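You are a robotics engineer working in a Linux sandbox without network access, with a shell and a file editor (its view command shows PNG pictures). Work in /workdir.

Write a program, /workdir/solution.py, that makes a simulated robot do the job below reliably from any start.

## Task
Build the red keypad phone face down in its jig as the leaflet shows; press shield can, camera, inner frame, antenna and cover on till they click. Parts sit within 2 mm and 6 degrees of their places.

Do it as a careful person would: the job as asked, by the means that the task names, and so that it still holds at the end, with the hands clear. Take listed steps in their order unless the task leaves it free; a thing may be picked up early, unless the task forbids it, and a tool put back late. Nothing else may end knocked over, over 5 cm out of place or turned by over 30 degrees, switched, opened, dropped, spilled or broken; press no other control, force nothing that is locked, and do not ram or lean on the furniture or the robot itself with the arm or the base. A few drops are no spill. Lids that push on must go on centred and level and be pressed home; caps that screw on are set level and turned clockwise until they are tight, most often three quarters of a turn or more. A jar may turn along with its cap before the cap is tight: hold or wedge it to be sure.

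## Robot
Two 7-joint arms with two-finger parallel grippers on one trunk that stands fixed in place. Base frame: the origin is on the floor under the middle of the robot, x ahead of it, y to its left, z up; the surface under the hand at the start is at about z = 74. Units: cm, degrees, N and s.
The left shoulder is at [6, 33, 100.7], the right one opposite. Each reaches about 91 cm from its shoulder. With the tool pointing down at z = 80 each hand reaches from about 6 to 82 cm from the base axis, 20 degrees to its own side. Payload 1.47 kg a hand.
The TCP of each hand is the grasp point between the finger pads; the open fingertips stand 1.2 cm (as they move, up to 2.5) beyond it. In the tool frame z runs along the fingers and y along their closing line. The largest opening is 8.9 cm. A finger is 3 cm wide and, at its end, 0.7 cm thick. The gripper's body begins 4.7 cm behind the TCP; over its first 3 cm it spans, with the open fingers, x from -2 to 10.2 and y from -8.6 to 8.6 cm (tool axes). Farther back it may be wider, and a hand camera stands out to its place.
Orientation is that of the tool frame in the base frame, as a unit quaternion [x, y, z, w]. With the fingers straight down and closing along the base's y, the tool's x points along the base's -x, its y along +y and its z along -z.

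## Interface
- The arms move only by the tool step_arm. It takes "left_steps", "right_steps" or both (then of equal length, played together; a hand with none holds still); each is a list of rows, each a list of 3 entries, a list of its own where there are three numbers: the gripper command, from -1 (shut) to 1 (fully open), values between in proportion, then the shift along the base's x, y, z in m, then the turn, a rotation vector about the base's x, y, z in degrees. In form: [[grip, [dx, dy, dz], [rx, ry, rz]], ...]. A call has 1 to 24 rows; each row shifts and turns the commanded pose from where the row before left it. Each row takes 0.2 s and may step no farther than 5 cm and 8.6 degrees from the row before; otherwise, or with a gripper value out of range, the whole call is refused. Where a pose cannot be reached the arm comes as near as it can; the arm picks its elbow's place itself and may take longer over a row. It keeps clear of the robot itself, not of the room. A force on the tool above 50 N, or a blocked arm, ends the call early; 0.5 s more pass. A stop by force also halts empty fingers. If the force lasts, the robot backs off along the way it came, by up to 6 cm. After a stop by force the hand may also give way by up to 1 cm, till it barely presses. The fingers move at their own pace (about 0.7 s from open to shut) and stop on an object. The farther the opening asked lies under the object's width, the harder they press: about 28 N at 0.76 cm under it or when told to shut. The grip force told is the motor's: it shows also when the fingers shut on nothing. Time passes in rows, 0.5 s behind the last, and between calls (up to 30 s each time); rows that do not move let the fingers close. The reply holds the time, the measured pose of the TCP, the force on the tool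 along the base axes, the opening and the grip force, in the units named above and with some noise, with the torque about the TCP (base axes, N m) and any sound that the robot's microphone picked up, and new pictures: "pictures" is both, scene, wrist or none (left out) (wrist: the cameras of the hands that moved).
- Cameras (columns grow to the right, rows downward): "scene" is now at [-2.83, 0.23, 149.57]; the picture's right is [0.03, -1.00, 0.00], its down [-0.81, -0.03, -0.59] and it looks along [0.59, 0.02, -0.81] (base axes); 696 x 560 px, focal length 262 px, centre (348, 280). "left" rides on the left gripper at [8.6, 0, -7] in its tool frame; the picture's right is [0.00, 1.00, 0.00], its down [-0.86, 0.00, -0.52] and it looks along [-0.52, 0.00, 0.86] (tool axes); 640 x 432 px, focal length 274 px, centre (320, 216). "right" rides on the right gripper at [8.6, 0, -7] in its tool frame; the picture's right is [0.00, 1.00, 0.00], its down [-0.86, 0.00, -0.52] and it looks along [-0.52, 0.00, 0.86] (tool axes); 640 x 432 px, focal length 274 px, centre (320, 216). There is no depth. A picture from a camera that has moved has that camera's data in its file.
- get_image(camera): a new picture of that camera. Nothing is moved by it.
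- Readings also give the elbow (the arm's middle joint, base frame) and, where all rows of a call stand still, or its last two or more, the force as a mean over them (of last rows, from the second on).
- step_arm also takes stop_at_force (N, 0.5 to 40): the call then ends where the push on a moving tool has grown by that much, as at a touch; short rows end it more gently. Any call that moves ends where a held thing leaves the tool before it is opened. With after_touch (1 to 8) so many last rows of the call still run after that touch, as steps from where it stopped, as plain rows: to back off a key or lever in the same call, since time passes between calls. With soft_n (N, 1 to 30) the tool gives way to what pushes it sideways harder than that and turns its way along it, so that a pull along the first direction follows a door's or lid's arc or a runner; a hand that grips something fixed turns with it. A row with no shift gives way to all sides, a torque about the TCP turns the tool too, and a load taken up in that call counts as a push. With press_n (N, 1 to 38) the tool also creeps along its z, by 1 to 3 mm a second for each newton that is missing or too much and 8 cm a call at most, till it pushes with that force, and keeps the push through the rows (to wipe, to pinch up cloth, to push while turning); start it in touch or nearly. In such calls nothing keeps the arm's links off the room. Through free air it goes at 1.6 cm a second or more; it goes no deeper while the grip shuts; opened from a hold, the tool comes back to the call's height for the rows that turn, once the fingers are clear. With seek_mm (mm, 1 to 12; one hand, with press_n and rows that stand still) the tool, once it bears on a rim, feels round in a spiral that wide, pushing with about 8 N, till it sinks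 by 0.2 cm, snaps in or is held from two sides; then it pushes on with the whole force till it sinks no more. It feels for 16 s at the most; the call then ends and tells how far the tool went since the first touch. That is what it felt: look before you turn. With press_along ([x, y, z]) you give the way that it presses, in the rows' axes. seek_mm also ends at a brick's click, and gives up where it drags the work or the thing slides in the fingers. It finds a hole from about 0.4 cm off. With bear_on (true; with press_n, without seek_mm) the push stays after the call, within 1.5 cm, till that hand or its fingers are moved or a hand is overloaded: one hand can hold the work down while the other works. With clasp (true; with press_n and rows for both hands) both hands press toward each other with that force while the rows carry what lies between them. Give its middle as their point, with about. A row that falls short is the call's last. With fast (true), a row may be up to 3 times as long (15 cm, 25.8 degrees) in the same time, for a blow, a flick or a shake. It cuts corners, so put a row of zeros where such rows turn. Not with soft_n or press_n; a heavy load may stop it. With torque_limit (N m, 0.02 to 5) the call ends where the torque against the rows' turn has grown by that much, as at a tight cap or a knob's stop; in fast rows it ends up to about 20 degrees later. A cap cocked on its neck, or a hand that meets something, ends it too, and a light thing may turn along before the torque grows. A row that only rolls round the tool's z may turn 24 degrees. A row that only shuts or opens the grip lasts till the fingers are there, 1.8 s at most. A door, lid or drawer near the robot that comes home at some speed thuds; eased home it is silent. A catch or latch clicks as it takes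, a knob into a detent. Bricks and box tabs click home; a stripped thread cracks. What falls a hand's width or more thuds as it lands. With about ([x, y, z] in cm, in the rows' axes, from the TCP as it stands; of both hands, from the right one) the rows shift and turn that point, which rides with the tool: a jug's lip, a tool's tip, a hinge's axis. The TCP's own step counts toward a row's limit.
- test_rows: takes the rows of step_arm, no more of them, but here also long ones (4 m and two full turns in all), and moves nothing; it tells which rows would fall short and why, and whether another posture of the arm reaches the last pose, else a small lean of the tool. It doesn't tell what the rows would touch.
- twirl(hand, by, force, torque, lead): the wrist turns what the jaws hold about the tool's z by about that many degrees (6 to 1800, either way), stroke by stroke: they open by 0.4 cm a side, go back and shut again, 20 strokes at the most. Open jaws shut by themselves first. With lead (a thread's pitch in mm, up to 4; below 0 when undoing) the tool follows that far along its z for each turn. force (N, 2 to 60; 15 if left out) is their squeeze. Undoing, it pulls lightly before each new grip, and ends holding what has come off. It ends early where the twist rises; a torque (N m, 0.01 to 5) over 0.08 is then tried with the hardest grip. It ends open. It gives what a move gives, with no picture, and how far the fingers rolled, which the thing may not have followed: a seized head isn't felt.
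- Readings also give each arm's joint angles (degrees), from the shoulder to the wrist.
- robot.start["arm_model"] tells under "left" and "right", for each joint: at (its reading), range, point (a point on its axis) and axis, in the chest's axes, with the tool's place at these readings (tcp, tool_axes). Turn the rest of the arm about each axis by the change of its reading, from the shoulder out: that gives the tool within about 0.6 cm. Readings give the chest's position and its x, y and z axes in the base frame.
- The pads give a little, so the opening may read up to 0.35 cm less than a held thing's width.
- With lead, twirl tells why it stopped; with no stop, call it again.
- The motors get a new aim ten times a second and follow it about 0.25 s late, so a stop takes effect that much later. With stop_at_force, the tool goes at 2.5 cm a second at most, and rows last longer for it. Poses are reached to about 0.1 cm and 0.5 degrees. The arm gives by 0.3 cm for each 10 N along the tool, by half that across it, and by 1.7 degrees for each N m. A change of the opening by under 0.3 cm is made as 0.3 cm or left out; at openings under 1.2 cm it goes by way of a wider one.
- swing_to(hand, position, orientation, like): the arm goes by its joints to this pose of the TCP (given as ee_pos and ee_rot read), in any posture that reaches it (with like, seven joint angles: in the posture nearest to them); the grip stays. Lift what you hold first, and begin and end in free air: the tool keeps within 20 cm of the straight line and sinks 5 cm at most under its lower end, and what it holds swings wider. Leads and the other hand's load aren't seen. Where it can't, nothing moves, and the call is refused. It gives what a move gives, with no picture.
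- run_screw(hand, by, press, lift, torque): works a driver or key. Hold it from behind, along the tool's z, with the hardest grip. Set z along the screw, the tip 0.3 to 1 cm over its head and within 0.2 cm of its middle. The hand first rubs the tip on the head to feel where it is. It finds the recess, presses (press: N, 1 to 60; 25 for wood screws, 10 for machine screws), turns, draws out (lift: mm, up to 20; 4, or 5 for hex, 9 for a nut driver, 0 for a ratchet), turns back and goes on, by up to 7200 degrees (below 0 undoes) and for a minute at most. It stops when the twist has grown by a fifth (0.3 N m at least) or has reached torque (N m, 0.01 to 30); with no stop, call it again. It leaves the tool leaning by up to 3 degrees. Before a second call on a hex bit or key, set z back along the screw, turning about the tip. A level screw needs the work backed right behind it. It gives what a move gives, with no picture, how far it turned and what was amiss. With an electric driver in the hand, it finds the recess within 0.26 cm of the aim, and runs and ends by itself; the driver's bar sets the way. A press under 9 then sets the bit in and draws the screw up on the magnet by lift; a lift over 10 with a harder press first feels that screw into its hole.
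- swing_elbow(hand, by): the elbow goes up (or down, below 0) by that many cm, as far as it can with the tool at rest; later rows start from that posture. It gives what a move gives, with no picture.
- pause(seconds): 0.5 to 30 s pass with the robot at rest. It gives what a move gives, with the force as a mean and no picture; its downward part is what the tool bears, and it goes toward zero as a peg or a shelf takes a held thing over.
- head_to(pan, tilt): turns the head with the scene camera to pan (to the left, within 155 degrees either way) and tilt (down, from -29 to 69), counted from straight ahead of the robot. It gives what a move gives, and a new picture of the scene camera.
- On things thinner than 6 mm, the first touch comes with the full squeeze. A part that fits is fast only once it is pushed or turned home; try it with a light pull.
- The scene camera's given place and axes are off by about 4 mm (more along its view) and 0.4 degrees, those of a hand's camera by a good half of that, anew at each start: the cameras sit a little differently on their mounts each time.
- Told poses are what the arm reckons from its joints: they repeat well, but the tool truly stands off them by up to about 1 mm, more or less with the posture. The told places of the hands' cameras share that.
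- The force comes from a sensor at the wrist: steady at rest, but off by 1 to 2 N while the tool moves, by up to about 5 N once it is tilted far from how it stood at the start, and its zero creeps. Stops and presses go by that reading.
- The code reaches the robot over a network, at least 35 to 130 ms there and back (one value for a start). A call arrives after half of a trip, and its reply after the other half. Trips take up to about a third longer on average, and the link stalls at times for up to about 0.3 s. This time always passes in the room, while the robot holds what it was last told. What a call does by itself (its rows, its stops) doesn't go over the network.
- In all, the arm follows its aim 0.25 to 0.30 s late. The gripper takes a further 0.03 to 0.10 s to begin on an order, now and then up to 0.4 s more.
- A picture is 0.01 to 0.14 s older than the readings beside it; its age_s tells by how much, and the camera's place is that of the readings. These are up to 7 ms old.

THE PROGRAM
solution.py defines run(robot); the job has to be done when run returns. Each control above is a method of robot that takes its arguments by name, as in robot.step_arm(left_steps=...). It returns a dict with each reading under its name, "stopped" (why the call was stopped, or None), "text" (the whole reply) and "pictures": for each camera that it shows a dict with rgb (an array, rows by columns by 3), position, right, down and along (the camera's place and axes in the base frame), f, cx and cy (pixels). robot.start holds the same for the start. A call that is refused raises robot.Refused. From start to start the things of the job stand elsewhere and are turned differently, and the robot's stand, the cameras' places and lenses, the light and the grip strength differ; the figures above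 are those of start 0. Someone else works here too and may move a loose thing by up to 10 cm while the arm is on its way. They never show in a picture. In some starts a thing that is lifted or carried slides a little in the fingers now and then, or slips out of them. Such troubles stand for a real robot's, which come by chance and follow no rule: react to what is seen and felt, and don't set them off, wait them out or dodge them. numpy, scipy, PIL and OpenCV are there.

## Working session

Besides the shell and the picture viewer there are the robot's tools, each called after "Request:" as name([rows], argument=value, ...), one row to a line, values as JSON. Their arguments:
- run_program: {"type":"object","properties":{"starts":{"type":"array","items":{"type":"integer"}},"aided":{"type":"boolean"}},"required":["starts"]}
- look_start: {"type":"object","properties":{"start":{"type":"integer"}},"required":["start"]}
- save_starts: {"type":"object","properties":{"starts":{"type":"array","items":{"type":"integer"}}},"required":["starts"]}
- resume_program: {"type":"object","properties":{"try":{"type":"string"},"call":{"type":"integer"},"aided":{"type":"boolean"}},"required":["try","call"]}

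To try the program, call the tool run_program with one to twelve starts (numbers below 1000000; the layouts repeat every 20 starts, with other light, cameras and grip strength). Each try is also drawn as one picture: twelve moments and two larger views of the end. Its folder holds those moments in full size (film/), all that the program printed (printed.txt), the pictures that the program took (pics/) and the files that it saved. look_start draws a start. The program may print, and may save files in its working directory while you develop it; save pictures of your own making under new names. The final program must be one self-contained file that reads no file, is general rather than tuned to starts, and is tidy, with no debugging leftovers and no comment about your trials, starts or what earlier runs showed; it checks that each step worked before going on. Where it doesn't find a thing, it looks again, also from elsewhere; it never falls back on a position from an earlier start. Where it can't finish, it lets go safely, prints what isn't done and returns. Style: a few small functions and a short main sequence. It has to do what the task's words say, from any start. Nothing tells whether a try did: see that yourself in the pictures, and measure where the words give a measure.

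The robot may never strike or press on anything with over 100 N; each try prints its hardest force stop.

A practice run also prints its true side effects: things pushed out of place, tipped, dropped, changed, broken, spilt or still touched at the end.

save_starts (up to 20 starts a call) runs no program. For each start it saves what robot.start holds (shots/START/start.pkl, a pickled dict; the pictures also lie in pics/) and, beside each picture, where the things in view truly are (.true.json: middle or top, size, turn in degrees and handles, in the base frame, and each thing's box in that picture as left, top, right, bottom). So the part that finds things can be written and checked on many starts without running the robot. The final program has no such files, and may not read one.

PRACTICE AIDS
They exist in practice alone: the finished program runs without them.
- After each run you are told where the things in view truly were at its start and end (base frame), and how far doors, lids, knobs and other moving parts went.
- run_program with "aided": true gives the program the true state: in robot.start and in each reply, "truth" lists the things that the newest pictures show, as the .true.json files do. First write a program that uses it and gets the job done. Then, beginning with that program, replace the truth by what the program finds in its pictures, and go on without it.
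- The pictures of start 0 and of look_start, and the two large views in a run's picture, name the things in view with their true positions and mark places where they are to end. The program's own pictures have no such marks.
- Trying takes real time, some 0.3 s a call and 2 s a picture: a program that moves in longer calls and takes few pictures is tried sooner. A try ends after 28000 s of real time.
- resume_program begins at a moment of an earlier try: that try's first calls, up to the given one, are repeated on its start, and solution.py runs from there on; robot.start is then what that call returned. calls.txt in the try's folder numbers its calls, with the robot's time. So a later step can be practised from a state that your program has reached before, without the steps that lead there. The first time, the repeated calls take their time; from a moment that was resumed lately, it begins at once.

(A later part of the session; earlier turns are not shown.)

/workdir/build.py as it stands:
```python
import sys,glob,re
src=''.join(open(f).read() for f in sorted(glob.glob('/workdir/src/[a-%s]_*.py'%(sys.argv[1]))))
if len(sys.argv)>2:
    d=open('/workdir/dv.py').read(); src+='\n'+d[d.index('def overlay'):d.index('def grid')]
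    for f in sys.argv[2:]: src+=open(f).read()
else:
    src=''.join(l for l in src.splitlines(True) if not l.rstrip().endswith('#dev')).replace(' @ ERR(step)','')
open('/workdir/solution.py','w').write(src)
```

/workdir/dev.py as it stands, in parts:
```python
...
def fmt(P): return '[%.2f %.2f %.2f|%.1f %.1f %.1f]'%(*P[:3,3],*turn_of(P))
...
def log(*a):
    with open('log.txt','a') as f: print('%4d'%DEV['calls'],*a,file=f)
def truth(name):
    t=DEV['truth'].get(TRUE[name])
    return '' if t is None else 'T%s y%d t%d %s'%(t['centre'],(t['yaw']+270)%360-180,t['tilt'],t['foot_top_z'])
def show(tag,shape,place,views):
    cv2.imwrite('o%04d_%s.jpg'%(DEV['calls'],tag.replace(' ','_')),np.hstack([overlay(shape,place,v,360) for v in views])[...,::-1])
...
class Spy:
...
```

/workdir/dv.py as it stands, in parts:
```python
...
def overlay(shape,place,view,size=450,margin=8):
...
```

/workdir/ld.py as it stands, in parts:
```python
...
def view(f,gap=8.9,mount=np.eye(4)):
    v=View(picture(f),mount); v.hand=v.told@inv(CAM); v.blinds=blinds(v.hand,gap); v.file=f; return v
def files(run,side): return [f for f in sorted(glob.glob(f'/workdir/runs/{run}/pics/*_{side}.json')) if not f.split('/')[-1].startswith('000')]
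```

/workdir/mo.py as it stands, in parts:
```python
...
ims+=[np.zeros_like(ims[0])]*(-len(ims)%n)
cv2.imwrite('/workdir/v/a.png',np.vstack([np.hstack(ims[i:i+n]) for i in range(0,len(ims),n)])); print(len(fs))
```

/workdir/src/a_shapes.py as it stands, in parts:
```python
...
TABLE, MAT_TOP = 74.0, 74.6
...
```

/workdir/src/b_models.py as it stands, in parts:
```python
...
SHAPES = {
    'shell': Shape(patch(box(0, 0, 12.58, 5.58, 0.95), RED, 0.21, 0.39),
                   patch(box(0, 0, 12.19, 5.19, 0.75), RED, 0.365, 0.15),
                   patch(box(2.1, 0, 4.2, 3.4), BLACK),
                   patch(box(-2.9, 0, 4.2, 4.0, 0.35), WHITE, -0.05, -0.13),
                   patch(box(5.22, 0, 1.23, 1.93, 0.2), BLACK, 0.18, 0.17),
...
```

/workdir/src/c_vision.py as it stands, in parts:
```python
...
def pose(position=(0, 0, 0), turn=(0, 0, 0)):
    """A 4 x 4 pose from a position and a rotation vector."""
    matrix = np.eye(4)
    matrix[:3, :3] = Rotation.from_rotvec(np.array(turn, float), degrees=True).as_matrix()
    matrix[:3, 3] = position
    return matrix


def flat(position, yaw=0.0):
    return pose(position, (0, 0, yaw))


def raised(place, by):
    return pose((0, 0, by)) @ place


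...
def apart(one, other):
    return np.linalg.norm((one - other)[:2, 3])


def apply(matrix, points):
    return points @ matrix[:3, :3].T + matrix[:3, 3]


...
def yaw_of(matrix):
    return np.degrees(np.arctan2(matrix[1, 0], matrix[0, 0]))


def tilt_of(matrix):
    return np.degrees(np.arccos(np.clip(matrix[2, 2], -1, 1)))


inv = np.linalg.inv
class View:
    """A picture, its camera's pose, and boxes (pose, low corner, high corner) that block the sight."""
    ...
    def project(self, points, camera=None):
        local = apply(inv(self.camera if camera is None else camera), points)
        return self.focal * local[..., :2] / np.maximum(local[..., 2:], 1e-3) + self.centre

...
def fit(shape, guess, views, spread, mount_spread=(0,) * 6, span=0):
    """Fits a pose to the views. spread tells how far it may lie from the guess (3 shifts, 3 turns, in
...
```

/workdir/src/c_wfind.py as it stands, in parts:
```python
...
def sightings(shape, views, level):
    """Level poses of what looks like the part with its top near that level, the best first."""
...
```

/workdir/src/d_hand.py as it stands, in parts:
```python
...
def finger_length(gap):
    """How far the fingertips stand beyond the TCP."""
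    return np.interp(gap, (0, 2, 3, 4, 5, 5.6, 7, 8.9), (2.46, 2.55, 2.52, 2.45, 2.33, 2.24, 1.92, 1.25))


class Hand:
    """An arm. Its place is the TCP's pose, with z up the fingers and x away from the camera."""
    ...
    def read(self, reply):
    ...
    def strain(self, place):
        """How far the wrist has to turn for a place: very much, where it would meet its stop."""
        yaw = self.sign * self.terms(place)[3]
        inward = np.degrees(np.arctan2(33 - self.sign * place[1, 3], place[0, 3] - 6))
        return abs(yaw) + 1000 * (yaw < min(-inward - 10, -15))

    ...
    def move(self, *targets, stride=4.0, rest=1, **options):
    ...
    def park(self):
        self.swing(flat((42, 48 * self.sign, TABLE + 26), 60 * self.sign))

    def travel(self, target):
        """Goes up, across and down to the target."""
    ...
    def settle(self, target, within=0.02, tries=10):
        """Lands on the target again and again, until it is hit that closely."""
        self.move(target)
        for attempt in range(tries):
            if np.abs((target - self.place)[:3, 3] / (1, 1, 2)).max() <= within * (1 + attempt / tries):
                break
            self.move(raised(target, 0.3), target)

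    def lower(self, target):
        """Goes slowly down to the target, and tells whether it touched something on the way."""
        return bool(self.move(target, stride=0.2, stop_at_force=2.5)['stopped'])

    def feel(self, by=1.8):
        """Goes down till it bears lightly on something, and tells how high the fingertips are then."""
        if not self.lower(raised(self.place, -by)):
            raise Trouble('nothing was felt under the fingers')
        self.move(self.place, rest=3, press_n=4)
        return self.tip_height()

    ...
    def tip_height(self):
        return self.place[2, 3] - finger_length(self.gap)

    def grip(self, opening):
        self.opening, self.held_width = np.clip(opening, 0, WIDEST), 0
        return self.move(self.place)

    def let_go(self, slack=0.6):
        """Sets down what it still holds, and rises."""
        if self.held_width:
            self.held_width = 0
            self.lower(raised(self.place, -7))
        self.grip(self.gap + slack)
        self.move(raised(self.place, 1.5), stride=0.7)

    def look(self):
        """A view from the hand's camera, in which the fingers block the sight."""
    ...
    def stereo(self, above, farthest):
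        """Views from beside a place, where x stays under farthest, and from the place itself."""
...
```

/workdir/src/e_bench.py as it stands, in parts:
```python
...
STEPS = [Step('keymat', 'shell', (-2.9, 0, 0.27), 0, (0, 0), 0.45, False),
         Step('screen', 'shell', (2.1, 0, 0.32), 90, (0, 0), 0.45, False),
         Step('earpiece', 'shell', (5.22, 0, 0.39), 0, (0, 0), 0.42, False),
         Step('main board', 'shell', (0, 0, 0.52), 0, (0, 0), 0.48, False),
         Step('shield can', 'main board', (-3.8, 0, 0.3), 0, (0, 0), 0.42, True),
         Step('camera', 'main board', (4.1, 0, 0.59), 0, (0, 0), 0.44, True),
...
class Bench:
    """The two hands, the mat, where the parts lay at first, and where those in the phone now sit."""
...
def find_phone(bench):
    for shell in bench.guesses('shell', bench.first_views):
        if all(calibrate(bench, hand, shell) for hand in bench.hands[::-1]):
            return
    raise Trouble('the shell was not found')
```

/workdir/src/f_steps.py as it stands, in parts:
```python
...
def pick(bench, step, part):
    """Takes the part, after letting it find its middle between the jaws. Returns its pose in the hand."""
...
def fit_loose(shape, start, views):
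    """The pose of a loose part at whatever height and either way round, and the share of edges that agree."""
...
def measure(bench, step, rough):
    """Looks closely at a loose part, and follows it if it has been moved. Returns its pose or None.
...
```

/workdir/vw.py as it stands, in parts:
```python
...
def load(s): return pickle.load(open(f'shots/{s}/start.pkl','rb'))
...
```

Request:
run_program(starts=[0,1,2,3,4,5,6,7], aided=true)

```text
start 0: the program ran to its end; ended at 596 s after 393 calls; force stops 0; side effects: none; picture: runs/032_start0/film.png
truly, at the start (base frame, cm): gold earpiece middle [52.0, -24.5, 75.5], turned -90.0 degrees; small screen middle [41.0, 12.5, 75.5], turned -90.0 degrees; white keymat middle [43.0, -16.5, 75.5], turned -90.0 degrees; green main board middle [54.5, 12.5, 75.5], turned -90.0 degrees; blue vibration motor middle [59.0, -24.5, 75.6], turned -90.0 degrees; yellow sim card middle [44.5, -25.0, 75.3], turned -90.0 degrees; round loudspeaker middle [52.0, -16.5, 75.5], turned -90.0 degrees; white battery pack middle [41.0, 4.0, 75.5], turned -90.0 degrees; shield can middle [59.0, -16.5, 75.2], turned -90.0 degrees; square camera middle [66.5, -22.1, 74.8], turned 137.0 degrees; grey inner frame middle [54.5, 4.0, 75.0], turned -90.0 degrees; orange antenna middle [59.0, -32.0, 75.5], turned -90.0 degrees; red battery cover middle [49.9, 25.2, 75.4], turned 81.0 degrees; blue job board middle [50.0, -6.0, 75.9], turned -90.0 degrees; red face shell middle [54.0, -6.0, 75.9], turned -90.0 degrees
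truly, at the end (base frame, cm): small screen middle [51.6, -11.0, 75.5], turned -95.0 degrees; white keymat middle [53.5, -9.8, 75.6], turned -93.0 degrees; green main board middle [54.5, 12.4, 75.5], turned -90.0 degrees; white battery pack middle [40.9, 3.9, 75.5], turned -88.0 degrees; shield can middle [58.9, -16.5, 75.2], turned -90.0 degrees; grey inner frame middle [58.2, -0.6, 75.5], turned -90.0 degrees; red battery cover middle [52.7, 16.7, 76.0], turned 25.0 degrees; white usb lead middle [58.7, 55.3, 74.2]; white wide usb plug middle [56.6, 64.8, 74.4], turned 0.0 degrees

start 1: the program ran to its end; ended at 552 s after 371 calls; force stops 0; side effects: none; picture: runs/032_start1/film.png
truly, at the start (base frame, cm): gold earpiece middle [52.0, -19.5, 75.5], turned -90.0 degrees; small screen middle [41.0, 17.5, 75.5], turned -90.0 degrees; white keymat middle [43.0, -11.5, 75.5], turned -90.0 degrees; green main board middle [54.5, 17.5, 75.5], turned -90.0 degrees; blue vibration motor middle [59.0, -19.5, 75.6], turned -90.0 degrees; yellow sim card middle [44.5, -20.0, 75.3], turned -90.0 degrees; round loudspeaker middle [52.0, -11.5, 75.5], turned -90.0 degrees; white battery pack middle [41.0, 9.0, 75.5], turned -90.0 degrees; shield can middle [59.0, -11.5, 75.2], turned -90.0 degrees; square camera middle [56.2, -26.7, 75.0], turned 30.0 degrees; grey inner frame middle [54.5, 9.0, 75.0], turned -90.0 degrees; orange antenna middle [59.0, -27.0, 75.5], turned -90.0 degrees; red battery cover middle [60.8, 29.0, 75.4], turned 78.0 degrees; blue job board middle [50.0, -1.0, 75.9], turned -90.0 degrees; red face shell middle [54.0, -1.0, 75.9], turned -90.0 degrees
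truly, at the end (base frame, cm): small screen middle [41.1, 17.5, 75.5], turned -90.0 degrees; white keymat middle [50.2, -8.1, 74.8], turned -88.0 degrees; green main board middle [56.4, 2.5, 75.9], turned -86.0 degrees; yellow sim card middle [54.1, -10.9, 74.6], turned -90.0 degrees; round loudspeaker middle [53.9, -6.1, 75.4], turned -95.0 degrees; white battery pack middle [41.9, 8.5, 75.5], turned -90.0 degrees; shield can middle [54.5, -5.7, 75.1], turned -88.0 degrees; grey inner frame middle [58.4, 4.0, 76.0], turned -90.0 degrees; red battery cover middle [59.8, 19.6, 75.7], turned 14.0 degrees; white usb lead middle [58.7, 60.3, 74.2]; white wide usb plug middle [56.6, 69.8, 74.4], turned 0.0 degrees; white small usb plug middle [60.8, 69.7, 74.4], turned 0.0 degrees

start 2: the program ran to its end; ended at 565 s after 372 calls; force stops 0; side effects: none; picture: runs/032_start2/film.png
truly, at the start (base frame, cm): gold earpiece middle [47.0, -24.5, 75.5], turned -90.0 degrees; small screen middle [36.0, 12.5, 75.5], turned -90.0 degrees; white keymat middle [38.0, -16.5, 75.5], turned -90.0 degrees; green main board middle [49.5, 12.5, 75.5], turned -90.0 degrees; blue vibration motor middle [54.0, -24.5, 75.6], turned -90.0 degrees; yellow sim card middle [39.5, -25.0, 75.3], turned -90.0 degrees; round loudspeaker middle [47.0, -16.5, 75.5], turned -90.0 degrees; white battery pack middle [36.0, 4.0, 75.5], turned -90.0 degrees; shield can middle [54.0, -16.5, 75.2], turned -90.0 degrees; square camera middle [33.7, -8.9, 75.0], turned -37.0 degrees; grey inner frame middle [49.5, 4.0, 75.0], turned -90.0 degrees; orange antenna middle [54.0, -32.0, 75.5], turned -90.0 degrees; red battery cover middle [46.4, 26.0, 75.4], turned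 180.0 degrees; red face shell middle [49.0, -6.0, 75.9], turned -90.0 degrees; blue job board middle [45.0, -6.0, 75.9], turned -90.0 degrees; keypad phone leaflet middle [73.6, 4.4, 87.3], turned -88.0 degrees
truly, at the end (base frame, cm): gold earpiece middle [47.0, -24.5, 75.5], turned -90.0 degrees; white keymat middle [37.9, -16.5, 75.5], turned -90.0 degrees; green main board middle [51.5, -1.8, 75.5], turned -85.0 degrees; blue vibration motor middle [48.0, -13.5, 74.9], turned -107.0 degrees; yellow sim card middle [39.5, -25.1, 75.3], turned -94.0 degrees; round loudspeaker middle [47.1, -16.4, 75.5], turned -90.0 degrees; white battery pack middle [44.9, -2.5, 76.2], turned -84.0 degrees; square camera middle [34.0, -8.8, 75.0], turned -36.0 degrees; grey inner frame middle [52.2, -1.3, 75.7], turned -88.0 degrees; orange antenna middle [55.8, -25.0, 74.8], turned -90.0 degrees; red battery cover middle [44.4, -9.1, 76.1], turned -106.0 degrees; white usb lead middle [53.7, 55.3, 74.2]; white wide usb plug middle [51.6, 64.8, 74.4], turned 0.0 degrees; white small usb plug middle [55.8, 64.7, 74.4], turned 0.0 degrees

start 3: the program ran to its end; ended at 568 s after 375 calls; force stops 0; side effects: none; picture: runs/032_start3/film.png
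truly, at the start (base frame, cm): gold earpiece middle [42.0, -14.5, 75.5], turned -90.0 degrees; small screen middle [31.0, 22.5, 75.5], turned -90.0 degrees; white keymat middle [33.0, -6.5, 75.5], turned -90.0 degrees; green main board middle [44.5, 22.5, 75.5], turned -90.0 degrees; blue vibration motor middle [49.0, -14.5, 75.6], turned -90.0 degrees; yellow sim card middle [34.5, -15.0, 75.3], turned -90.0 degrees; round loudspeaker middle [42.0, -6.5, 75.5], turned -90.0 degrees; white battery pack middle [31.0, 14.0, 75.5], turned -90.0 degrees; shield can middle [49.0, -6.5, 75.2], turned -90.0 degrees; square camera middle [53.6, -9.6, 75.0], turned -133.0 degrees; grey inner frame middle [48.1, 14.5, 75.0], turned -102.0 degrees; orange antenna middle [49.0, -22.0, 75.5], turned -90.0 degrees; red battery cover middle [51.6, 36.4, 75.4], turned 138.0 degrees; red face shell middle [44.0, 4.0, 75.9], turned -90.0 degrees; blue job board middle [40.0, 4.0, 75.9], turned -90.0 degrees; keypad phone leaflet middle [70.9, -0.2, 87.3], turned -94.0 degrees
truly, at the end (base frame, cm): small screen middle [41.1, 8.6, 75.3], turned -90.0 degrees; white keymat middle [33.2, -6.2, 75.5], turned -90.0 degrees; green main board middle [46.2, 9.2, 75.4], turned -97.0 degrees; yellow sim card middle [37.2, -12.2, 74.6], turned -90.0 degrees; white battery pack middle [48.7, 10.6, 75.4], turned -90.0 degrees; shield can middle [45.2, -1.4, 74.7], turned -90.0 degrees; grey inner frame middle [45.5, 6.2, 76.4], turned -90.0 degrees; orange antenna middle [53.0, 1.1, 74.8], turned -94.0 degrees; red battery cover middle [45.2, 16.3, 76.4], turned -149.0 degrees; white usb lead middle [48.7, 65.3, 74.2]; white wide usb plug middle [46.6, 74.8, 74.4], turned 0.0 degrees

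start 4: the program ran to its end; ended at 530 s after 355 calls; force stops 0; side effects: none; picture: runs/032_start4/film.png
truly, at the start (base frame, cm): gold earpiece middle [42.0, -9.5, 75.5], turned -90.0 degrees; small screen middle [31.0, 27.5, 75.5], turned -90.0 degrees; white keymat middle [33.0, -1.5, 75.5], turned -90.0 degrees; green main board middle [44.5, 27.5, 75.5], turned -90.0 degrees; blue vibration motor middle [49.0, -9.5, 75.6], turned -90.0 degrees; yellow sim card middle [34.5, -10.0, 75.3], turned -90.0 degrees; round loudspeaker middle [42.0, -1.5, 75.5], turned -90.0 degrees; white battery pack middle [31.0, 19.0, 75.5], turned -90.0 degrees; shield can middle [49.0, -1.5, 75.2], turned -90.0 degrees; grey inner frame middle [51.7, 36.6, 75.0], turned -71.0 degrees; orange antenna middle [49.0, -17.0, 75.5], turned -90.0 degrees; red battery cover middle [33.2, 38.1, 75.4], turned -153.0 degrees; red face shell middle [44.0, 9.0, 75.9], turned -90.0 degrees; blue job board middle [40.0, 9.0, 75.9], turned -90.0 degrees; keypad phone leaflet middle [68.8, 6.1, 87.3], turned -91.0 degrees
truly, at the end (base frame, cm): small screen middle [40.8, 13.8, 75.3], turned -87.0 degrees; white keymat middle [39.7, 5.3, 75.7], turned -91.0 degrees; green main board middle [48.3, 14.7, 75.3], turned -91.0 degrees; blue vibration motor middle [45.5, 5.5, 75.5], turned -90.0 degrees; yellow sim card middle [47.5, 11.2, 75.8], turned -90.0 degrees; round loudspeaker middle [44.3, 15.1, 75.6], turned -89.0 degrees; white battery pack middle [31.0, 19.0, 75.5], turned -90.0 degrees; shield can middle [45.1, 3.5, 74.7], turned -90.0 degrees; grey inner frame middle [51.6, 37.1, 75.0], turned -70.0 degrees; red battery cover middle [35.9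, 22.3, 76.1], turned -131.0 degrees; white usb lead middle [48.7, 70.3, 74.2]; white wide usb plug middle [46.6, 79.7, 74.4], turned 0.0 degrees; white small usb plug middle [50.8, 79.7, 74.4], turned 0.0 degrees

start 5: the program ran to its end; ended at 522 s after 341 calls; force stops 0; side effects: none; picture: runs/032_start5/film.png
truly, at the start (base frame, cm): gold earpiece middle [57.0, -24.5, 75.5], turned -90.0 degrees; small screen middle [46.0, 12.5, 75.5], turned -90.0 degrees; white keymat middle [48.0, -16.5, 75.5], turned -90.0 degrees; green main board middle [59.5, 12.5, 75.5], turned -90.0 degrees; blue vibration motor middle [64.0, -24.5, 75.6], turned -90.0 degrees; yellow sim card middle [49.5, -25.0, 75.3], turned -90.0 degrees; round loudspeaker middle [57.0, -16.5, 75.5], turned -90.0 degrees; white battery pack middle [46.0, 4.0, 75.5], turned -90.0 degrees; shield can middle [64.0, -16.5, 75.2], turned -90.0 degrees; square camera middle [43.3, -6.2, 75.0], turned 83.0 degrees; grey inner frame middle [59.5, 4.0, 75.0], turned -90.0 degrees; orange antenna middle [64.0, -32.0, 75.5], turned -90.0 degrees; red battery cover middle [63.8, 28.5, 75.3], turned -179.0 degrees; blue job board middle [55.0, -6.0, 75.9], turned -90.0 degrees; red face shell middle [59.0, -6.0, 75.9], turned -90.0 degrees
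truly, at the end (base frame, cm): small screen middle [55.3, -9.9, 75.5], turned -83.0 degrees; white keymat middle [51.7, -14.9, 75.1], turned -90.0 degrees; green main board middle [62.3, 2.2, 75.5], turned -90.0 degrees; yellow sim card middle [64.5, -10.7, 75.0], turned -91.0 degrees; round loudspeaker middle [58.6, -12.0, 74.8], turned -174.0 degrees; white battery pack middle [55.8, -4.3, 75.9], turned -90.0 degrees; shield can middle [61.7, -13.7, 74.7], turned -89.0 degrees; grey inner frame middle [59.5, 4.0, 75.0], turned -90.0 degrees; red battery cover middle [63.8, 28.5, 75.3], turned -179.0 degrees; white usb lead middle [63.7, 55.3, 74.2]; white wide usb plug middle [61.6, 64.8, 74.4], turned 0.0 degrees; white small usb plug middle [65.8, 64.7, 74.4], turned 0.0 degrees

start 6: the program ran to its end; ended at 593 s after 386 calls; force stops 0; side effects: none; picture: runs/032_start6/film.png
truly, at the start (base frame, cm): gold earpiece middle [42.0, -19.5, 75.5], turned -90.0 degrees; small screen middle [31.0, 17.5, 75.5], turned -90.0 degrees; white keymat middle [33.0, -11.5, 75.5], turned -90.0 degrees; green main board middle [44.5, 17.5, 75.5], turned -90.0 degrees; blue vibration motor middle [49.0, -19.5, 75.6], turned -90.0 degrees; yellow sim card middle [34.5, -20.0, 75.3], turned -90.0 degrees; round loudspeaker middle [42.0, -11.5, 75.5], turned -90.0 degrees; white battery pack middle [31.0, 9.0, 75.5], turned -90.0 degrees; shield can middle [49.0, -11.5, 75.2], turned -90.0 degrees; grey inner frame middle [44.5, 9.0, 75.0], turned -90.0 degrees; orange antenna middle [49.0, -27.0, 75.5], turned -90.0 degrees; red battery cover middle [49.7, 30.0, 75.4], turned -144.0 degrees; red face shell middle [44.0, -1.0, 75.9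], turned -90.0 degrees; blue job board middle [40.0, -1.0, 75.9], turned -90.0 degrees; keypad phone leaflet middle [67.9, -1.2, 87.3], turned -88.0 degrees
truly, at the end (base frame, cm): gold earpiece middle [46.8, -14.0, 74.8], turned -83.0 degrees; small screen middle [31.5, 16.8, 75.5], turned -90.0 degrees; white keymat middle [40.1, -8.3, 74.8], turned -84.0 degrees; green main board middle [44.5, 17.2, 75.5], turned -90.0 degrees; blue vibration motor middle [47.2, -15.3, 74.9], turned -89.0 degrees; yellow sim card middle [46.7, -8.3, 74.9], turned -89.0 degrees; round loudspeaker middle [43.7, -7.2, 74.8], turned -95.0 degrees; white battery pack middle [43.0, -1.5, 75.8], turned -96.0 degrees; shield can middle [46.3, -8.1, 74.7], turned -88.0 degrees; square camera middle [50.3, -8.9, 75.0], turned -151.0 degrees; grey inner frame middle [46.9, 5.9, 75.0], turned -90.0 degrees; orange antenna middle [49.6, -23.5, 74.8], turned -91.0 degrees; red battery cover middle [42.0, -3.4, 76.3], turned -91.0 degrees; white usb lead middle [48.7, 60.3, 74.2]; white wide usb plug middle [46.6, 69.7, 74.4], turned 0.0 degrees; white small usb plug middle [50.8, 69.7, 74.4], turned 0.0 degrees

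start 7: the program ran to its end; ended at 611 s after 401 calls; force stops 0; side effects: none; picture: runs/032_start7/film.png
truly, at the start (base frame, cm): gold earpiece middle [42.0, -14.5, 75.5], turned -90.0 degrees; small screen middle [31.0, 22.5, 75.5], turned -90.0 degrees; white keymat middle [33.0, -6.5, 75.5], turned -90.0 degrees; green main board middle [44.5, 22.5, 75.5], turned -90.0 degrees; blue vibration motor middle [49.0, -14.5, 75.6], turned -90.0 degrees; yellow sim card middle [34.5, -15.0, 75.3], turned -90.0 degrees; round loudspeaker middle [42.0, -6.5, 75.5], turned -90.0 degrees; white battery pack middle [31.0, 14.0, 75.5], turned -90.0 degrees; shield can middle [49.0, -6.5, 75.2], turned -90.0 degrees; grey inner frame middle [48.3, 13.7, 75.0], turned -103.0 degrees; orange antenna middle [49.0, -22.0, 75.5], turned -90.0 degrees; red battery cover middle [44.6, 34.1, 75.4], turned 69.0 degrees; red face shell middle [44.0, 4.0, 75.9], turned -90.0 degrees; keypad phone leaflet middle [70.7, 1.6, 87.3], turned -98.0 degrees; blue job board middle [40.0, 4.0, 75.9], turned -90.0 degrees
truly, at the end (base frame, cm): small screen middle [40.1, 9.8, 74.8], turned -90.0 degrees; white keymat middle [41.2, 3.7, 75.7], turned -89.0 degrees; green main board middle [46.0, 7.0, 76.1], turned -81.0 degrees; yellow sim card middle [48.9, -1.2, 74.6], turned -96.0 degrees; round loudspeaker middle [44.2, -2.1, 74.8], turned 89.0 degrees; white battery pack middle [46.2, 7.9, 76.8], turned -86.0 degrees; shield can middle [46.5, -6.2, 74.7], turned -90.0 degrees; grey inner frame middle [47.7, 11.3, 75.6], turned -95.0 degrees; red battery cover middle [46.0, 26.2, 75.7], turned 20.0 degrees; white usb lead middle [48.7, 65.3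, 74.2]; white wide usb plug middle [46.6, 74.8, 74.4], turned 0.0 degrees; white small usb plug middle [50.8, 74.7, 74.4], turned 0.0 degrees
```

```bash
cd /workdir && cat > dl.py <<'EOF'
import glob,pickle,numpy as np,sys
rows={}
for f in sorted(glob.glob('/workdir/runs/%s*/drop_*.pkl'%sys.argv[1])):
    d=pickle.load(open(f,'rb')); t=d['truth']; s=f.split('start')[1].split('/')[0]
    rows.setdefault(d['name'],[]).append('%s:-'%s if t is None else '%s:t%d z%.1f d%.0f'%(s,t['tilt'],t['foot_top_z'][0]-74.6,np.linalg.norm(np.array(t['centre'][:2])-d['at'][:2,3])))
for k,v in rows.items(): print(k,'|',' | '.join(v))
EOF
python dl.py 032; grep -h TROUBLE runs/032*/log.txt
```

```text
antenna | 0:t0 z0.0 d7 | 1:t0 z0.0 d6 | 2:t0 z0.0 d10 | 3:t180 z0.0 d5 | 4:t180 z0.0 d4 | 5:t0 z0.4 d6 | 6:t0 z0.0 d11 | 7:t0 z0.0 d9
battery | 0:t0 z0.7 d8 | 1:t0 z0.7 d10 | 2:t14 z0.6 d12 | 3:t17 z0.0 d8 | 4:t0 z0.7 d7 | 5:t9 z0.8 d10 | 6:t7 z0.6 d7 | 7:t6 z1.7 d4
camera | 0:t0 z0.0 d6 | 1:t0 z0.0 d7 | 2:t0 z0.0 d12 | 3:t0 z0.0 d3 | 5:t0 z0.0 d7 | 6:t0 z0.0 d5 | 7:t94 z1.6 d7
cover | 0:t6 z0.0 d4 | 1:t7 z0.0 d3 | 2:t12 z0.0 d2 | 3:t3 z0.7 d7 | 4:t10 z0.0 d11 | 6:t10 z0.2 d3 | 7:t7 z0.0 d3
earpiece | 0:t0 z0.7 d7 | 1:t0 z0.0 d9 | 2:t0 z0.7 d7 | 3:t0 z0.0 d9 | 4:t0 z0.7 d11 | 5:t0 z0.0 d7 | 6:t0 z0.0 d11 | 7:t0 z0.0 d7
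inner frame | 0:t11 z0.0 d7 | 1:t25 z0.0 d7 | 2:t24 z0.0 d9 | 3:t5 z1.2 d3 | 4:t0 z0.0 d12 | 6:t0 z0.0 d4 | 7:t20 z0.0 d7
keymat | 0:t21 z-0.1 d5 | 1:t0 z0.0 d6 | 2:t0 z0.7 d7 | 3:t0 z0.7 d12 | 4:t28 z-0.2 d10 | 5:t7 z0.0 d10 | 6:t0 z0.0 d6 | 7:t6 z0.6 d7
loudspeaker | 0:t142 z-0.1 d4 | 1:t15 z0.3 d7 | 2:t0 z0.7 d6 | 3:t12 z0.0 d5 | 4:t13 z0.5 d7 | 5:t10 z-0.1 d1 | 6:t0 z0.0 d4 | 7:t180 z0.0 d8
main board | 0:t0 z0.7 d7 | 1:t27 z0.0 d4 | 2:t29 z0.0 d4 | 3:t15 z0.0 d6 | 4:t11 z0.0 d7 | 5:t2 z0.5 d6 | 6:t0 z0.7 d7 | 7:t5 z1.1 d2
motor | 0:t90 z0.0 d8 | 1:t0 z0.7 d10 | 2:t90 z0.0 d7 | 3:t0 z0.0 d5 | 4:t0 z0.6 d3 | 5:t180 z0.0 d3 | 6:t0 z0.0 d9 | 7:t0 z0.7 d6
screen | 0:t22 z0.0 d7 | 1:t0 z0.7 d10 | 2:t23 z0.0 d6 | 3:t18 z0.0 d7 | 4:t17 z0.0 d7 | 5:t23 z0.0 d4 | 6:t0 z0.7 d9 | 7:t0 z0.0 d5
shield can | 0:t0 z0.5 d7 | 1:t15 z0.0 d6 | 2:t23 z0.0 d6 | 3:t0 z0.0 d8 | 4:t0 z0.0 d7 | 5:t0 z0.0 d6 | 6:t0 z0.0 d6 | 7:t180 z0.0 d6
sim card | 0:t180 z0.0 d12 | 1:t0 z0.0 d7 | 2:t0 z0.7 d7 | 3:t0 z0.0 d10 | 4:t17 z0.8 d1 | 5:t17 z0.0 d6 | 6:t0 z0.3 d5 | 7:t0 z0.0 d7
 176 TROUBLE skip
 257 TROUBLE skip
 335 TROUBLE skip
```

```bash
cd /workdir && cat dv.py | sed -n 1,60p; cat > dd.py <<'EOF'
from ld import *
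import ld
for f in sorted(glob.glob('/workdir/src/[ef]_*.py')): exec(compile(open(f).read(),f,'exec'),ld.__dict__)
ld.log=lambda *a:None; ld.show=lambda *a:None; ld.truth=lambda *a:''
from ld import *
def unpack(d):
    v=View.__new__(View); v.__dict__.update(d); v.rgb=d['rgb'].astype('f4'); return v
def cases(pat='032*',name='*'):
    for f in sorted(glob.glob('/workdir/runs/%s/drop_%s.pkl'%(pat,name.replace(' ','_')))):
        d=pickle.load(open(f,'rb')); d['v1']=[unpack(v) for v in d['v1']]; d['v2']=[unpack(v) for v in d['v2']]; d['id']=f.split('start')[1].split('/')[0]; d['dir']=f.rsplit('/',1)[0]
        yield d
def crop(v,p,r,size=200):
    c=v.project(np.array(p,float)); s=r*v.focal/np.linalg.norm(v.camera[:3,3]-p)
    M=np.array([[size/2/s,0,size/2-c[0]*size/2/s],[0,size/2/s,size/2-c[1]*size/2/s]])
    return cv2.warpAffine(v.rgb,M,(size,size),flags=cv2.INTER_CUBIC).clip(0,255).astype('u1')
def sheet(ims,n,f='/workdir/v/a.png'):
    ims=ims+[np.zeros_like(ims[0])]*(-len(ims)%n); cv2.imwrite(f,np.vstack([np.hstack(ims[i:i+n]) for i in range(0,len(ims),n)])[...,::-1])
EOF
cat > t12.py <<'EOF'
from dd import *
ims=[]
for d in cases():
    t=d['truth']
    if t['tilt']>=12 and max(t['size'])<3.5:
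        im=crop(d['v2'][1],t['centre'],3.2,220); cv2.putText(im,'%s %s t%d'%(d['id'],d['name'],t['tilt']),(3,14),0,.5,(255,255,0),1); ims.append(im)
sheet(ims,6); print(len(ims))
EOF
python t12.py
```

```text
import pickle,glob,re
for f in sorted(glob.glob('/workdir/src/[abc]_*.py')): exec(compile(open(f).read(),f,'exec'))
np.set_printoptions(precision=3,suppress=True,linewidth=200)
def save(name,rgb): cv2.imwrite(f'/workdir/v/{name}.png',np.clip(rgb,0,255).astype('uint8')[...,::-1])
def overlay(shape,place,view,size=450,margin=8):
    pts,px,nr,num=visible_edges(shape,place,view)
    allpx=view.project(apply(place,shape.points)); allpx=np.clip(allpx,0,[640,432])
    lo=allpx.min(0)-margin; hi=allpx.max(0)+margin; s=size/(hi-lo).max(); c=(lo+hi)/2
    M=np.array([[-s,0,size/2+s*c[0]],[0,-s,size/2+s*c[1]]])
    im=cv2.warpAffine(np.clip(view.rgb,0,255).astype('uint8'),M,(size,size),flags=cv2.INTER_CUBIC)
    if len(pts):
      _,tg,nr,w,_=match_edges(shape,place,view,1.5)
      for p,t,ww in zip(px,tg,w):
        q=M@np.r_[p,1]; ok=ww>.1 and np.linalg.norm(t-p)<.7
        cv2.circle(im,(int(q[0]*16),int(q[1]*16)),14,(0,255,0) if ok else (255,0,255),-1,cv2.LINE_AA,4)
    return im
def grid(ims,n):
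    ims=list(ims); ims+=[np.zeros_like(ims[0])]*(-len(ims)%n)
    return np.vstack([np.hstack(ims[i:i+n]) for i in range(0,len(ims),n)])
def tip(gap): return np.interp(gap,[0,1.2,2,3,4,5,5.6,7,8.9],[2.48,2.54,2.55,2.52,2.45,2.33,2.24,1.92,1.25])
def fblinds(tool,gap):
    out=[]
    for s in (1,-1):
        for lo,hi in (((-1.6,gap/2-.1,-3),(1.6,gap/2+.8,tip(gap)+.1)),((-1.6,gap/2,-6),(1.6,gap/2+1.5,tip(gap)-1.5)),((-1.8,gap/2-1,-6),(1.8,9,tip(gap)-4))):
            a=np.array([lo,hi],float); a[:,1]*=s; out.append((tool,a.min(0),a.max(0)))
    out.append((tool,np.array([-3,-9,-20.]),np.array([3,9,-4.5])))
    return out
def dataset(fn):
    d=pickle.load(open(fn,'rb')); V={}
    for k,p in d.items():
        c=np.load('/workdir/cal_%s.npy'%p['side'][0]); m=pose(c[:3],-np.degrees(c[3:6]))
        T=pose(p['tcp']); T[:3,:3]=Rotation.from_quat(p['q']).as_matrix()
        V[k]=View(p,m,fblinds(T,8.9)); V[k].side=p['side']
    return V
17
```

View /workdir/v/a.png

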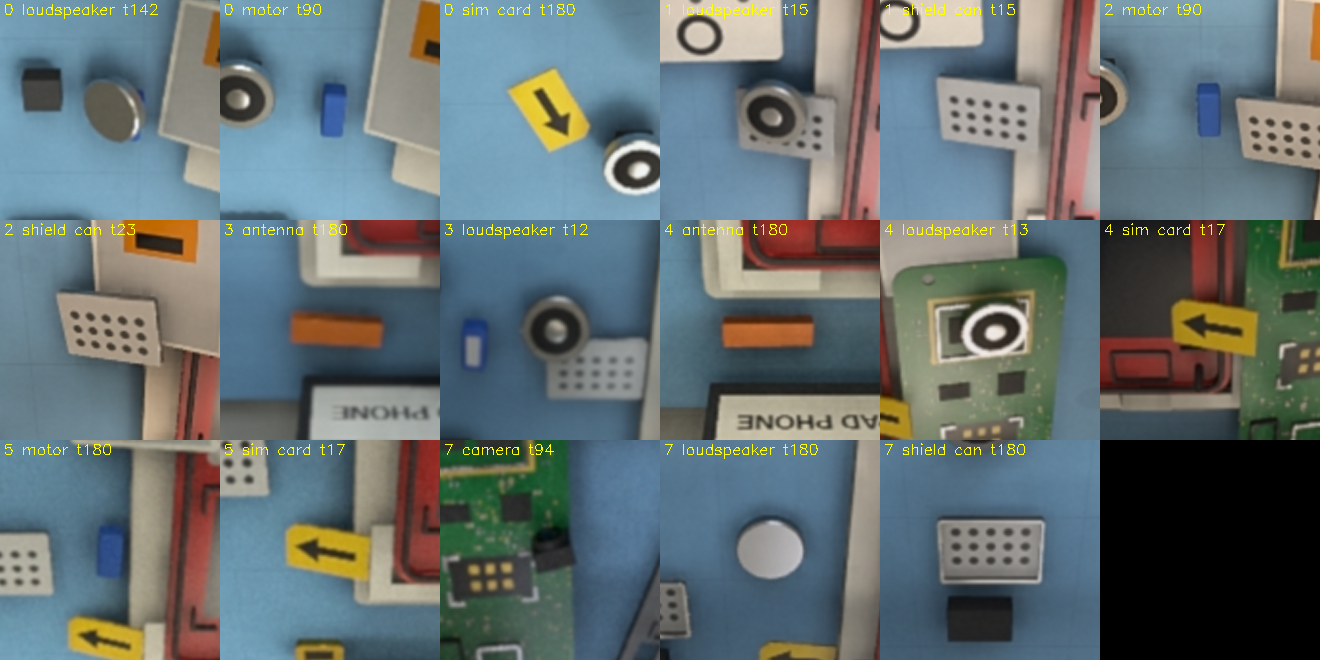

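```bash
cd /workdir && cat > t13.py <<'EOF'
from dd import *
import time
out={}
for d in cases():
    t=d['truth']; shape=SHAPES[d['name']]; c=np.array(t['centre'])
    r=[]
    for key in ('v1','v2'):
        S=[p for p in sightings(shape,d[key],TABLE+1.0-shape.low[2]) if apart(p,d['at'])<15]
        e=[np.linalg.norm(p[:2,3]-c[:2]) for p in S]; k=next((i for i,x in enumerate(e) if x<2.0),None)
        r.append('-' if k is None else '%d(%.1f)'%(k,e[k]))
    out.setdefault(d['name'],[]).append('t%d %s/%s'%(t['tilt'],*r))
for k,v in out.items(): print(k,'|',' | '.join(v))
EOF
time OPENBLAS_NUM_THREADS=1 python t13.py
```

```text
antenna | t0 0(0.2)/0(0.3) | t0 0(0.3)/0(0.3) | t0 0(0.2)/0(0.4) | t180 0(0.4)/0(0.4) | t180 0(0.3)/0(0.5) | t0 0(0.2)/0(0.2) | t0 0(0.2)/0(0.3) | t0 0(0.3)/0(0.5)
battery | t0 0(0.3)/0(0.3) | t0 0(0.3)/0(0.1) | t14 0(0.7)/0(0.6) | t17 0(0.1)/0(0.0) | t0 0(0.2)/0(0.1) | t9 0(0.3)/0(0.3) | t7 0(0.5)/0(0.7) | t6 0(0.7)/0(0.9)
camera | t0 0(0.4)/1(0.4) | t0 0(0.1)/0(0.4) | t0 -/0(0.4) | t0 0(0.5)/0(0.5) | t0 0(0.2)/0(0.4) | t0 0(0.1)/0(0.3) | t94 1(0.1)/3(1.0)
cover | t6 0(0.2)/0(0.3) | t7 0(0.2)/0(0.1) | t12 0(0.5)/0(0.3) | t3 0(0.2)/0(0.5) | t10 0(0.2)/0(0.2) | t10 0(0.4)/0(0.2) | t7 0(0.1)/0(0.2)
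earpiece | t0 0(0.1)/0(0.2) | t0 0(0.3)/0(0.2) | t0 0(0.2)/0(0.1) | t0 0(0.6)/0(0.2) | t0 0(0.1)/0(0.1) | t0 0(0.3)/0(0.3) | t0 0(0.1)/0(0.2) | t0 0(0.3)/0(0.3)
inner frame | t11 0(0.1)/0(0.0) | t25 0(0.4)/0(0.3) | t24 -/0(0.3) | t5 0(0.8)/- | t0 0(0.4)/0(0.5) | t0 0(0.6)/0(0.4) | t20 0(0.5)/0(0.4)
keymat | t21 -/- | t0 0(0.1)/0(0.3) | t0 0(0.2)/0(0.1) | t0 0(0.3)/0(0.2) | t28 -/0(0.2) | t7 0(0.1)/0(0.1) | t0 0(0.2)/0(0.1) | t6 0(0.3)/0(0.3)
loudspeaker | t142 0(2.0)/- | t15 0(0.1)/0(0.2) | t0 0(0.1)/0(0.1) | t12 0(0.5)/0(0.4) | t13 1(0.4)/0(0.0) | t10 0(0.2)/0(0.1) | t0 0(0.2)/0(0.2) | t180 1(0.6)/-
main board | t0 0(0.2)/0(0.1) | t27 0(0.3)/- | t29 0(0.3)/0(0.4) | t15 0(0.3)/- | t11 0(0.3)/- | t2 0(0.0)/0(0.2) | t0 0(0.3)/0(0.1) | t5 0(0.5)/-
motor | t90 -/- | t0 0(0.2)/0(0.3) | t90 -/- | t0 0(0.2)/0(0.2) | t0 0(0.1)/0(0.2) | t180 -/- | t0 0(0.3)/0(0.2) | t0 0(0.1)/0(0.1)
screen | t22 -/0(0.2) | t0 0(0.1)/0(0.2) | t23 0(0.2)/0(0.1) | t18 0(0.2)/0(0.1) | t17 0(0.1)/0(0.1) | t23 0(0.1)/0(0.0) | t0 0(0.1)/0(0.1) | t0 0(0.3)/0(0.2)
shield can | t0 0(0.2)/0(0.1) | t15 0(0.1)/0(0.1) | t23 0(0.1)/0(0.1) | t0 0(0.4)/0(0.4) | t0 0(0.3)/0(0.3) | t0 0(0.2)/0(0.3) | t0 0(0.2)/0(0.2) | t180 0(0.3)/0(0.4)
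sim card | t180 0(0.2)/0(0.2) | t0 0(0.1)/0(0.2) | t0 0(0.1)/0(0.1) | t0 0(0.3)/0(0.2) | t17 0(0.4)/0(0.4) | t17 0(0.1)/0(0.2) | t0 0(0.1)/0(0.0) | t0 0(0.3)/0(0.2)
real	0m32.214s
user	0m31.195s
sys	0m0.891s
```

```bash
cd /workdir && cat > t14.py <<'EOF'
from dd import *
import time,sys
def fit_leaning(shape,start,views,rises=(0.9,1.8)):
    spread=(0.6,0.6,0.6,8,8,6*bool(shape.symmetry))
    def best(starts,span): return max((fit(shape,s,views,spread,span=span)[:2] for s in starts),key=lambda r:r[1])
    pitch,roll=np.minimum(np.degrees(1.0/shape.size),13)
    tilts=[(0,0,0)]+[(k*roll*a,k*pitch*b,0) for k in (1,2) for a,b in ((1,0),(-1,0),(0,1),(0,-1))]
    place,share=best([start@pose(turn=t)@flat((0,0,0),f) for t in tilts for f in (0,180)[:1+(shape.symmetry==360)]],12)
    for _ in range(2): place,share=best([place,place@flat((0,0,0),180)],4)
    return place,share
if __name__=='__main__':
  out={}; ims=[]
  for d in cases():
    t=d['truth']; shape=SHAPES[d['name']]; c=np.array(t['centre'])
    if t['tilt']<2 or t['tilt']>60: continue
    S=[p for key in('v2','v1') for p in sightings(shape,d[key],TABLE+1.0-shape.low[2]) if np.linalg.norm(p[:2,3]-c[:2])<2]
    if not S: S=[flat((*c[:2],75.4))]
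    t0=time.time(); p0,s0=fit_loose(shape,S[0],d['v2']); t1=time.time(); p,s=fit_leaning(shape,S[0],d['v2']); t2=time.time()
    mid=apply(p,(shape.low+shape.high)/2)
    out.setdefault(d['name'],[]).append('t%d: %.2f> %.2f t%d e%.1f'%(t['tilt'],s0,s,tilt_of(p),np.linalg.norm(mid-c)))
    if s<.6: ims.append(overlay(shape,p,d['v2'][0],220)); ims.append(overlay(shape,p,d['v2'][1],220))
  for k,v in out.items(): print(k,'|',' | '.join(v))
  print(t1-t0,t2-t1); sheet(ims,6)
EOF
time OPENBLAS_NUM_THREADS=1 python t14.py
```

```text
cover | t6: 0.98> 0.98 t5 e0.1 | t7: 0.99> 0.99 t7 e0.1 | t12: 0.94> 0.94 t11 e0.0 | t3: 0.98> 0.97 t2 e0.1 | t10: 0.97> 0.97 t9 e0.1 | t10: 0.97> 0.97 t10 e0.2 | t7: 0.94> 0.95 t7 e0.1
inner frame | t11: 0.96> 0.96 t11 e0.3 | t25: 0.42> 0.91 t24 e0.2 | t24: 0.90> 0.91 t23 e0.3 | t5: 0.88> 0.88 t4 e0.2 | t20: 0.82> 0.82 t20 e0.1
keymat | t21: 0.30> 0.98 t21 e0.1 | t28: 0.21> 0.99 t27 e0.1 | t7: 0.46> 0.98 t6 e0.1 | t6: 0.60> 0.87 t5 e0.2
screen | t22: 0.37> 0.97 t22 e0.1 | t23: 0.39> 0.99 t23 e0.1 | t18: 0.36> 0.96 t18 e0.1 | t17: 0.42> 0.99 t17 e0.1 | t23: 0.30> 0.95 t22 e0.0
loudspeaker | t15: 0.54> 0.81 t15 e0.2 | t12: 0.57> 0.68 t8 e0.2 | t13: 0.50> 0.83 t14 e0.2 | t10: 0.58> 0.79 t10 e0.1
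main board | t27: 0.39> 0.96 t26 e0.1 | t29: 0.40> 0.95 t28 e0.1 | t15: 0.92> 0.92 t14 e0.0 | t11: 0.94> 0.94 t11 e0.2 | t2: 0.94> 0.93 t2 e0.0 | t5: 0.47> 0.91 t5 e0.1
shield can | t15: 0.42> 0.86 t15 e0.1 | t23: 0.42> 0.92 t22 e0.1
battery | t14: 0.42> 0.98 t14 e0.1 | t17: 0.33> 0.84 t16 e0.0 | t9: 0.55> 0.87 t9 e0.1 | t7: 0.69> 0.89 t6 e0.1 | t6: 0.66> 0.77 t5 e0.1
sim card | t17: 0.55> 0.99 t16 e0.1 | t17: 0.56> 0.95 t17 e0.1
0.29651641845703125 1.6153922080993652Traceback (most recent call last):
  File "/workdir/t14.py", line 23, in <module>
    print(t1-t0,t2-t1); sheet(ims,6)
                        ~~~~~^^^^^^^
  File "/workdir/dd.py", line 17, in sheet
    ims=ims+[np.zeros_like(ims[0])]*(-len(ims)%n); cv2.imwrite(f,np.vstack([np.hstack(ims[i:i+n]) for i in range(0,len(ims),n)])[...,::-1])
                           ~~~^^^
IndexError: list index out of range

real	1m4.636s
user	1m6.122s
sys	0m2.471s
```

View /workdir/v/a.png

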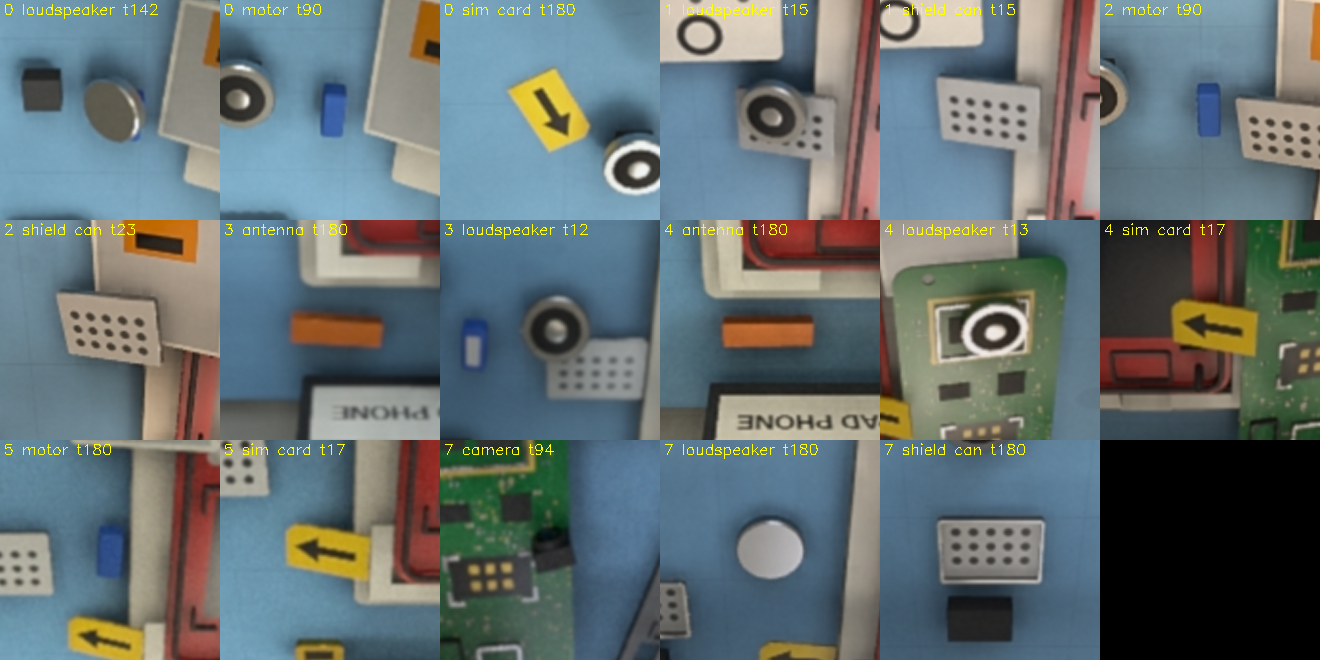

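```bash
cd /workdir && cat > t15.py <<'EOF'
from dd import *
import re
from collections import Counter
bad=Counter(); n=0
for run in sorted(glob.glob('runs/029*'))+sorted(glob.glob('runs/016*')):
    r=run.split('/')[1]
    fs=sorted(files(r,'left')[:2]+files(r,'right')[:2]); V=[view(f) for f in fs]
    found={}; name=None
    for l in open(run+'/log.txt'):
        m=re.search(r'===== (.*) \d+$',l)
        if m: name=m.group(1)
        m=re.search(r'found \w+ \[(\S+) (\S+) ',l)
        if m and name not in found: found[name]=np.array([float(m.group(1)),float(m.group(2))])
    for name,c in found.items():
        shape=SHAPES[name]; S=sightings(shape,V,TABLE+1.0-shape.low[2]); n+=1
        k=next((i for i,p in enumerate(S) if np.linalg.norm(p[:2,3]-c)<2),None)
        if k!=0: print(r,name,k,len(S))
print(n)
EOF
OPENBLAS_NUM_THREADS=1 python t15.py
cat > expC.py <<'EOF'

def see(bench,step,spot):
    shape=SHAPES[step.name]; views=bench.stereo(flat((*spot[:2,3],TABLE+7)))
    start=flat((*spot[:2,3],MAT_TOP-shape.low[2]),yaw_of(spot))
    near=[p for p in sightings(shape,views,start[2,3]) if apart(p,spot)<12]
    part,share=fit_loose(shape,near[0] if near else start,views); log('lies',fmt(part),'%.2f'%share,truth(step.name)); show('lies',shape,part,views)
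    return part
def pinch(bench,step,part,steps,lift,turn=0):
    hand=bench.active; shape=SHAPES[step.name]
    width=shape.size[0 if (step.turn+turn)%180 else 1]
    grasp=min((flat((*part[:2,3],MAT_TOP+finger_length(width+.7)),yaw_of(part)+step.turn+turn+f) for f in (0,180)),key=hand.strain)
    hand.opening=width+.7; hand.travel(raised(grasp,1.5)); hand.settle(raised(grasp,.6),tries=2); hand.lower(raised(grasp,-.5)); t0=hand.tip_height()
    r=hand.move(raised(hand.place,lift)); s='tip %.2f %.2f F %.1f |'%(t0,hand.tip_height(),r[hand.side+'_force'][2])
    for o in steps:
        r=hand.grip(width+o); s+=' %.2f/%.2f/%.0f/%.0f'%(hand.gap-width,hand.tip_height(),r[hand.side+'_force'][2],r[hand.side+'_finger_force'])
    log('PINCH',step.name,turn,s)
    r=hand.move(raised(hand.place,2.5),stride=.8); v=hand.look(); log('  lifted gap %.2f'%(hand.gap-width),r['stopped'],truth(step.name))
    hand.held_width=.1; hand.let_go()
def drag(bench,step,part,goal,force=4):
    hand=bench.active; hand.opening=0
    grasp=min((flat((0,0,finger_length(0)),f) for f in (0,90,180,270)),key=lambda g:hand.strain(part@g)+hand.strain(goal@g))
    hand.travel(raised(part@grasp,.8)); h=hand.feel()
    r=hand.move(goal@inv(part)@hand.place,stride=.5,press_n=force); log('DRAG felt %.2f tip %.2f'%(h,hand.tip_height()),fmt(goal),fmt(hand.place@inv(grasp)),r[hand.side+'_force'])
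    hand.move(raised(hand.place,1.5),stride=.7)
def run(robot):
    robot=Spy(robot); hands=(Hand(robot,'left'),Hand(robot,'right'))
    for hand in hands: hand.park()
    bench=Bench(robot,hands); find_phone(bench)
    S={s.name:s for s in STEPS}; bench.seats['main board']=flat((0,0,.52))
    for name in ('sim card','shield can','screen','main board'):
        step=S[name]; log('=====',name)
        try:
            part=measure(bench,step,bench.first_places[name]); hand=bench.active
            held=pick(bench,step,part)
            spot=flat((*(hand.phone@flat((-14,0,0)))[:2,3],MAT_TOP+1.5))
            hand.travel(spot@inv(held)); hand.let_go()
            part=see(bench,step,spot)
            if name=='sim card':
                drag(bench,step,part,pose((0,-3,0))@part); part=see(bench,step,part)
                for k in range(2):
                    goal=flat((*(hand.phone@flat((-19.75,-6,0)))[:2,3],part[2,3]),90)
                    drag(bench,step,part,goal); part=see(bench,step,goal)
                step=step._replace(turn=90,offset=(0,1.95)); held=pick(bench,step,part); hand.move(raised(hand.place,2)); v=hand.look(); log('carried',hand.gap,truth(name)); show('held',SHAPES[name],hand.place@held,[v])
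            else:
                pinch(bench,step,part,(.35,.05,-.25,-.8),.15); part=see(bench,step,part)
                if name!='main board': pinch(bench,step,part,(.35,.05,-.25,-.8),.15,90); part=see(bench,step,part)
                drag(bench,step,part,pose((0,-2,0))@part); part=see(bench,step,part)
                held=pick(bench,step,part)
            hand.travel(raised(bench.first_places[name],1)@inv(held)); hand.let_go()
        except Trouble as e: log('TROUBLE',e); bench.active.let_go()
EOF
python build.py g dev.py expC.py
```

```text
029_start67 camera None 7
029_start73 camera None 8
016_start40 camera None 7
177
```

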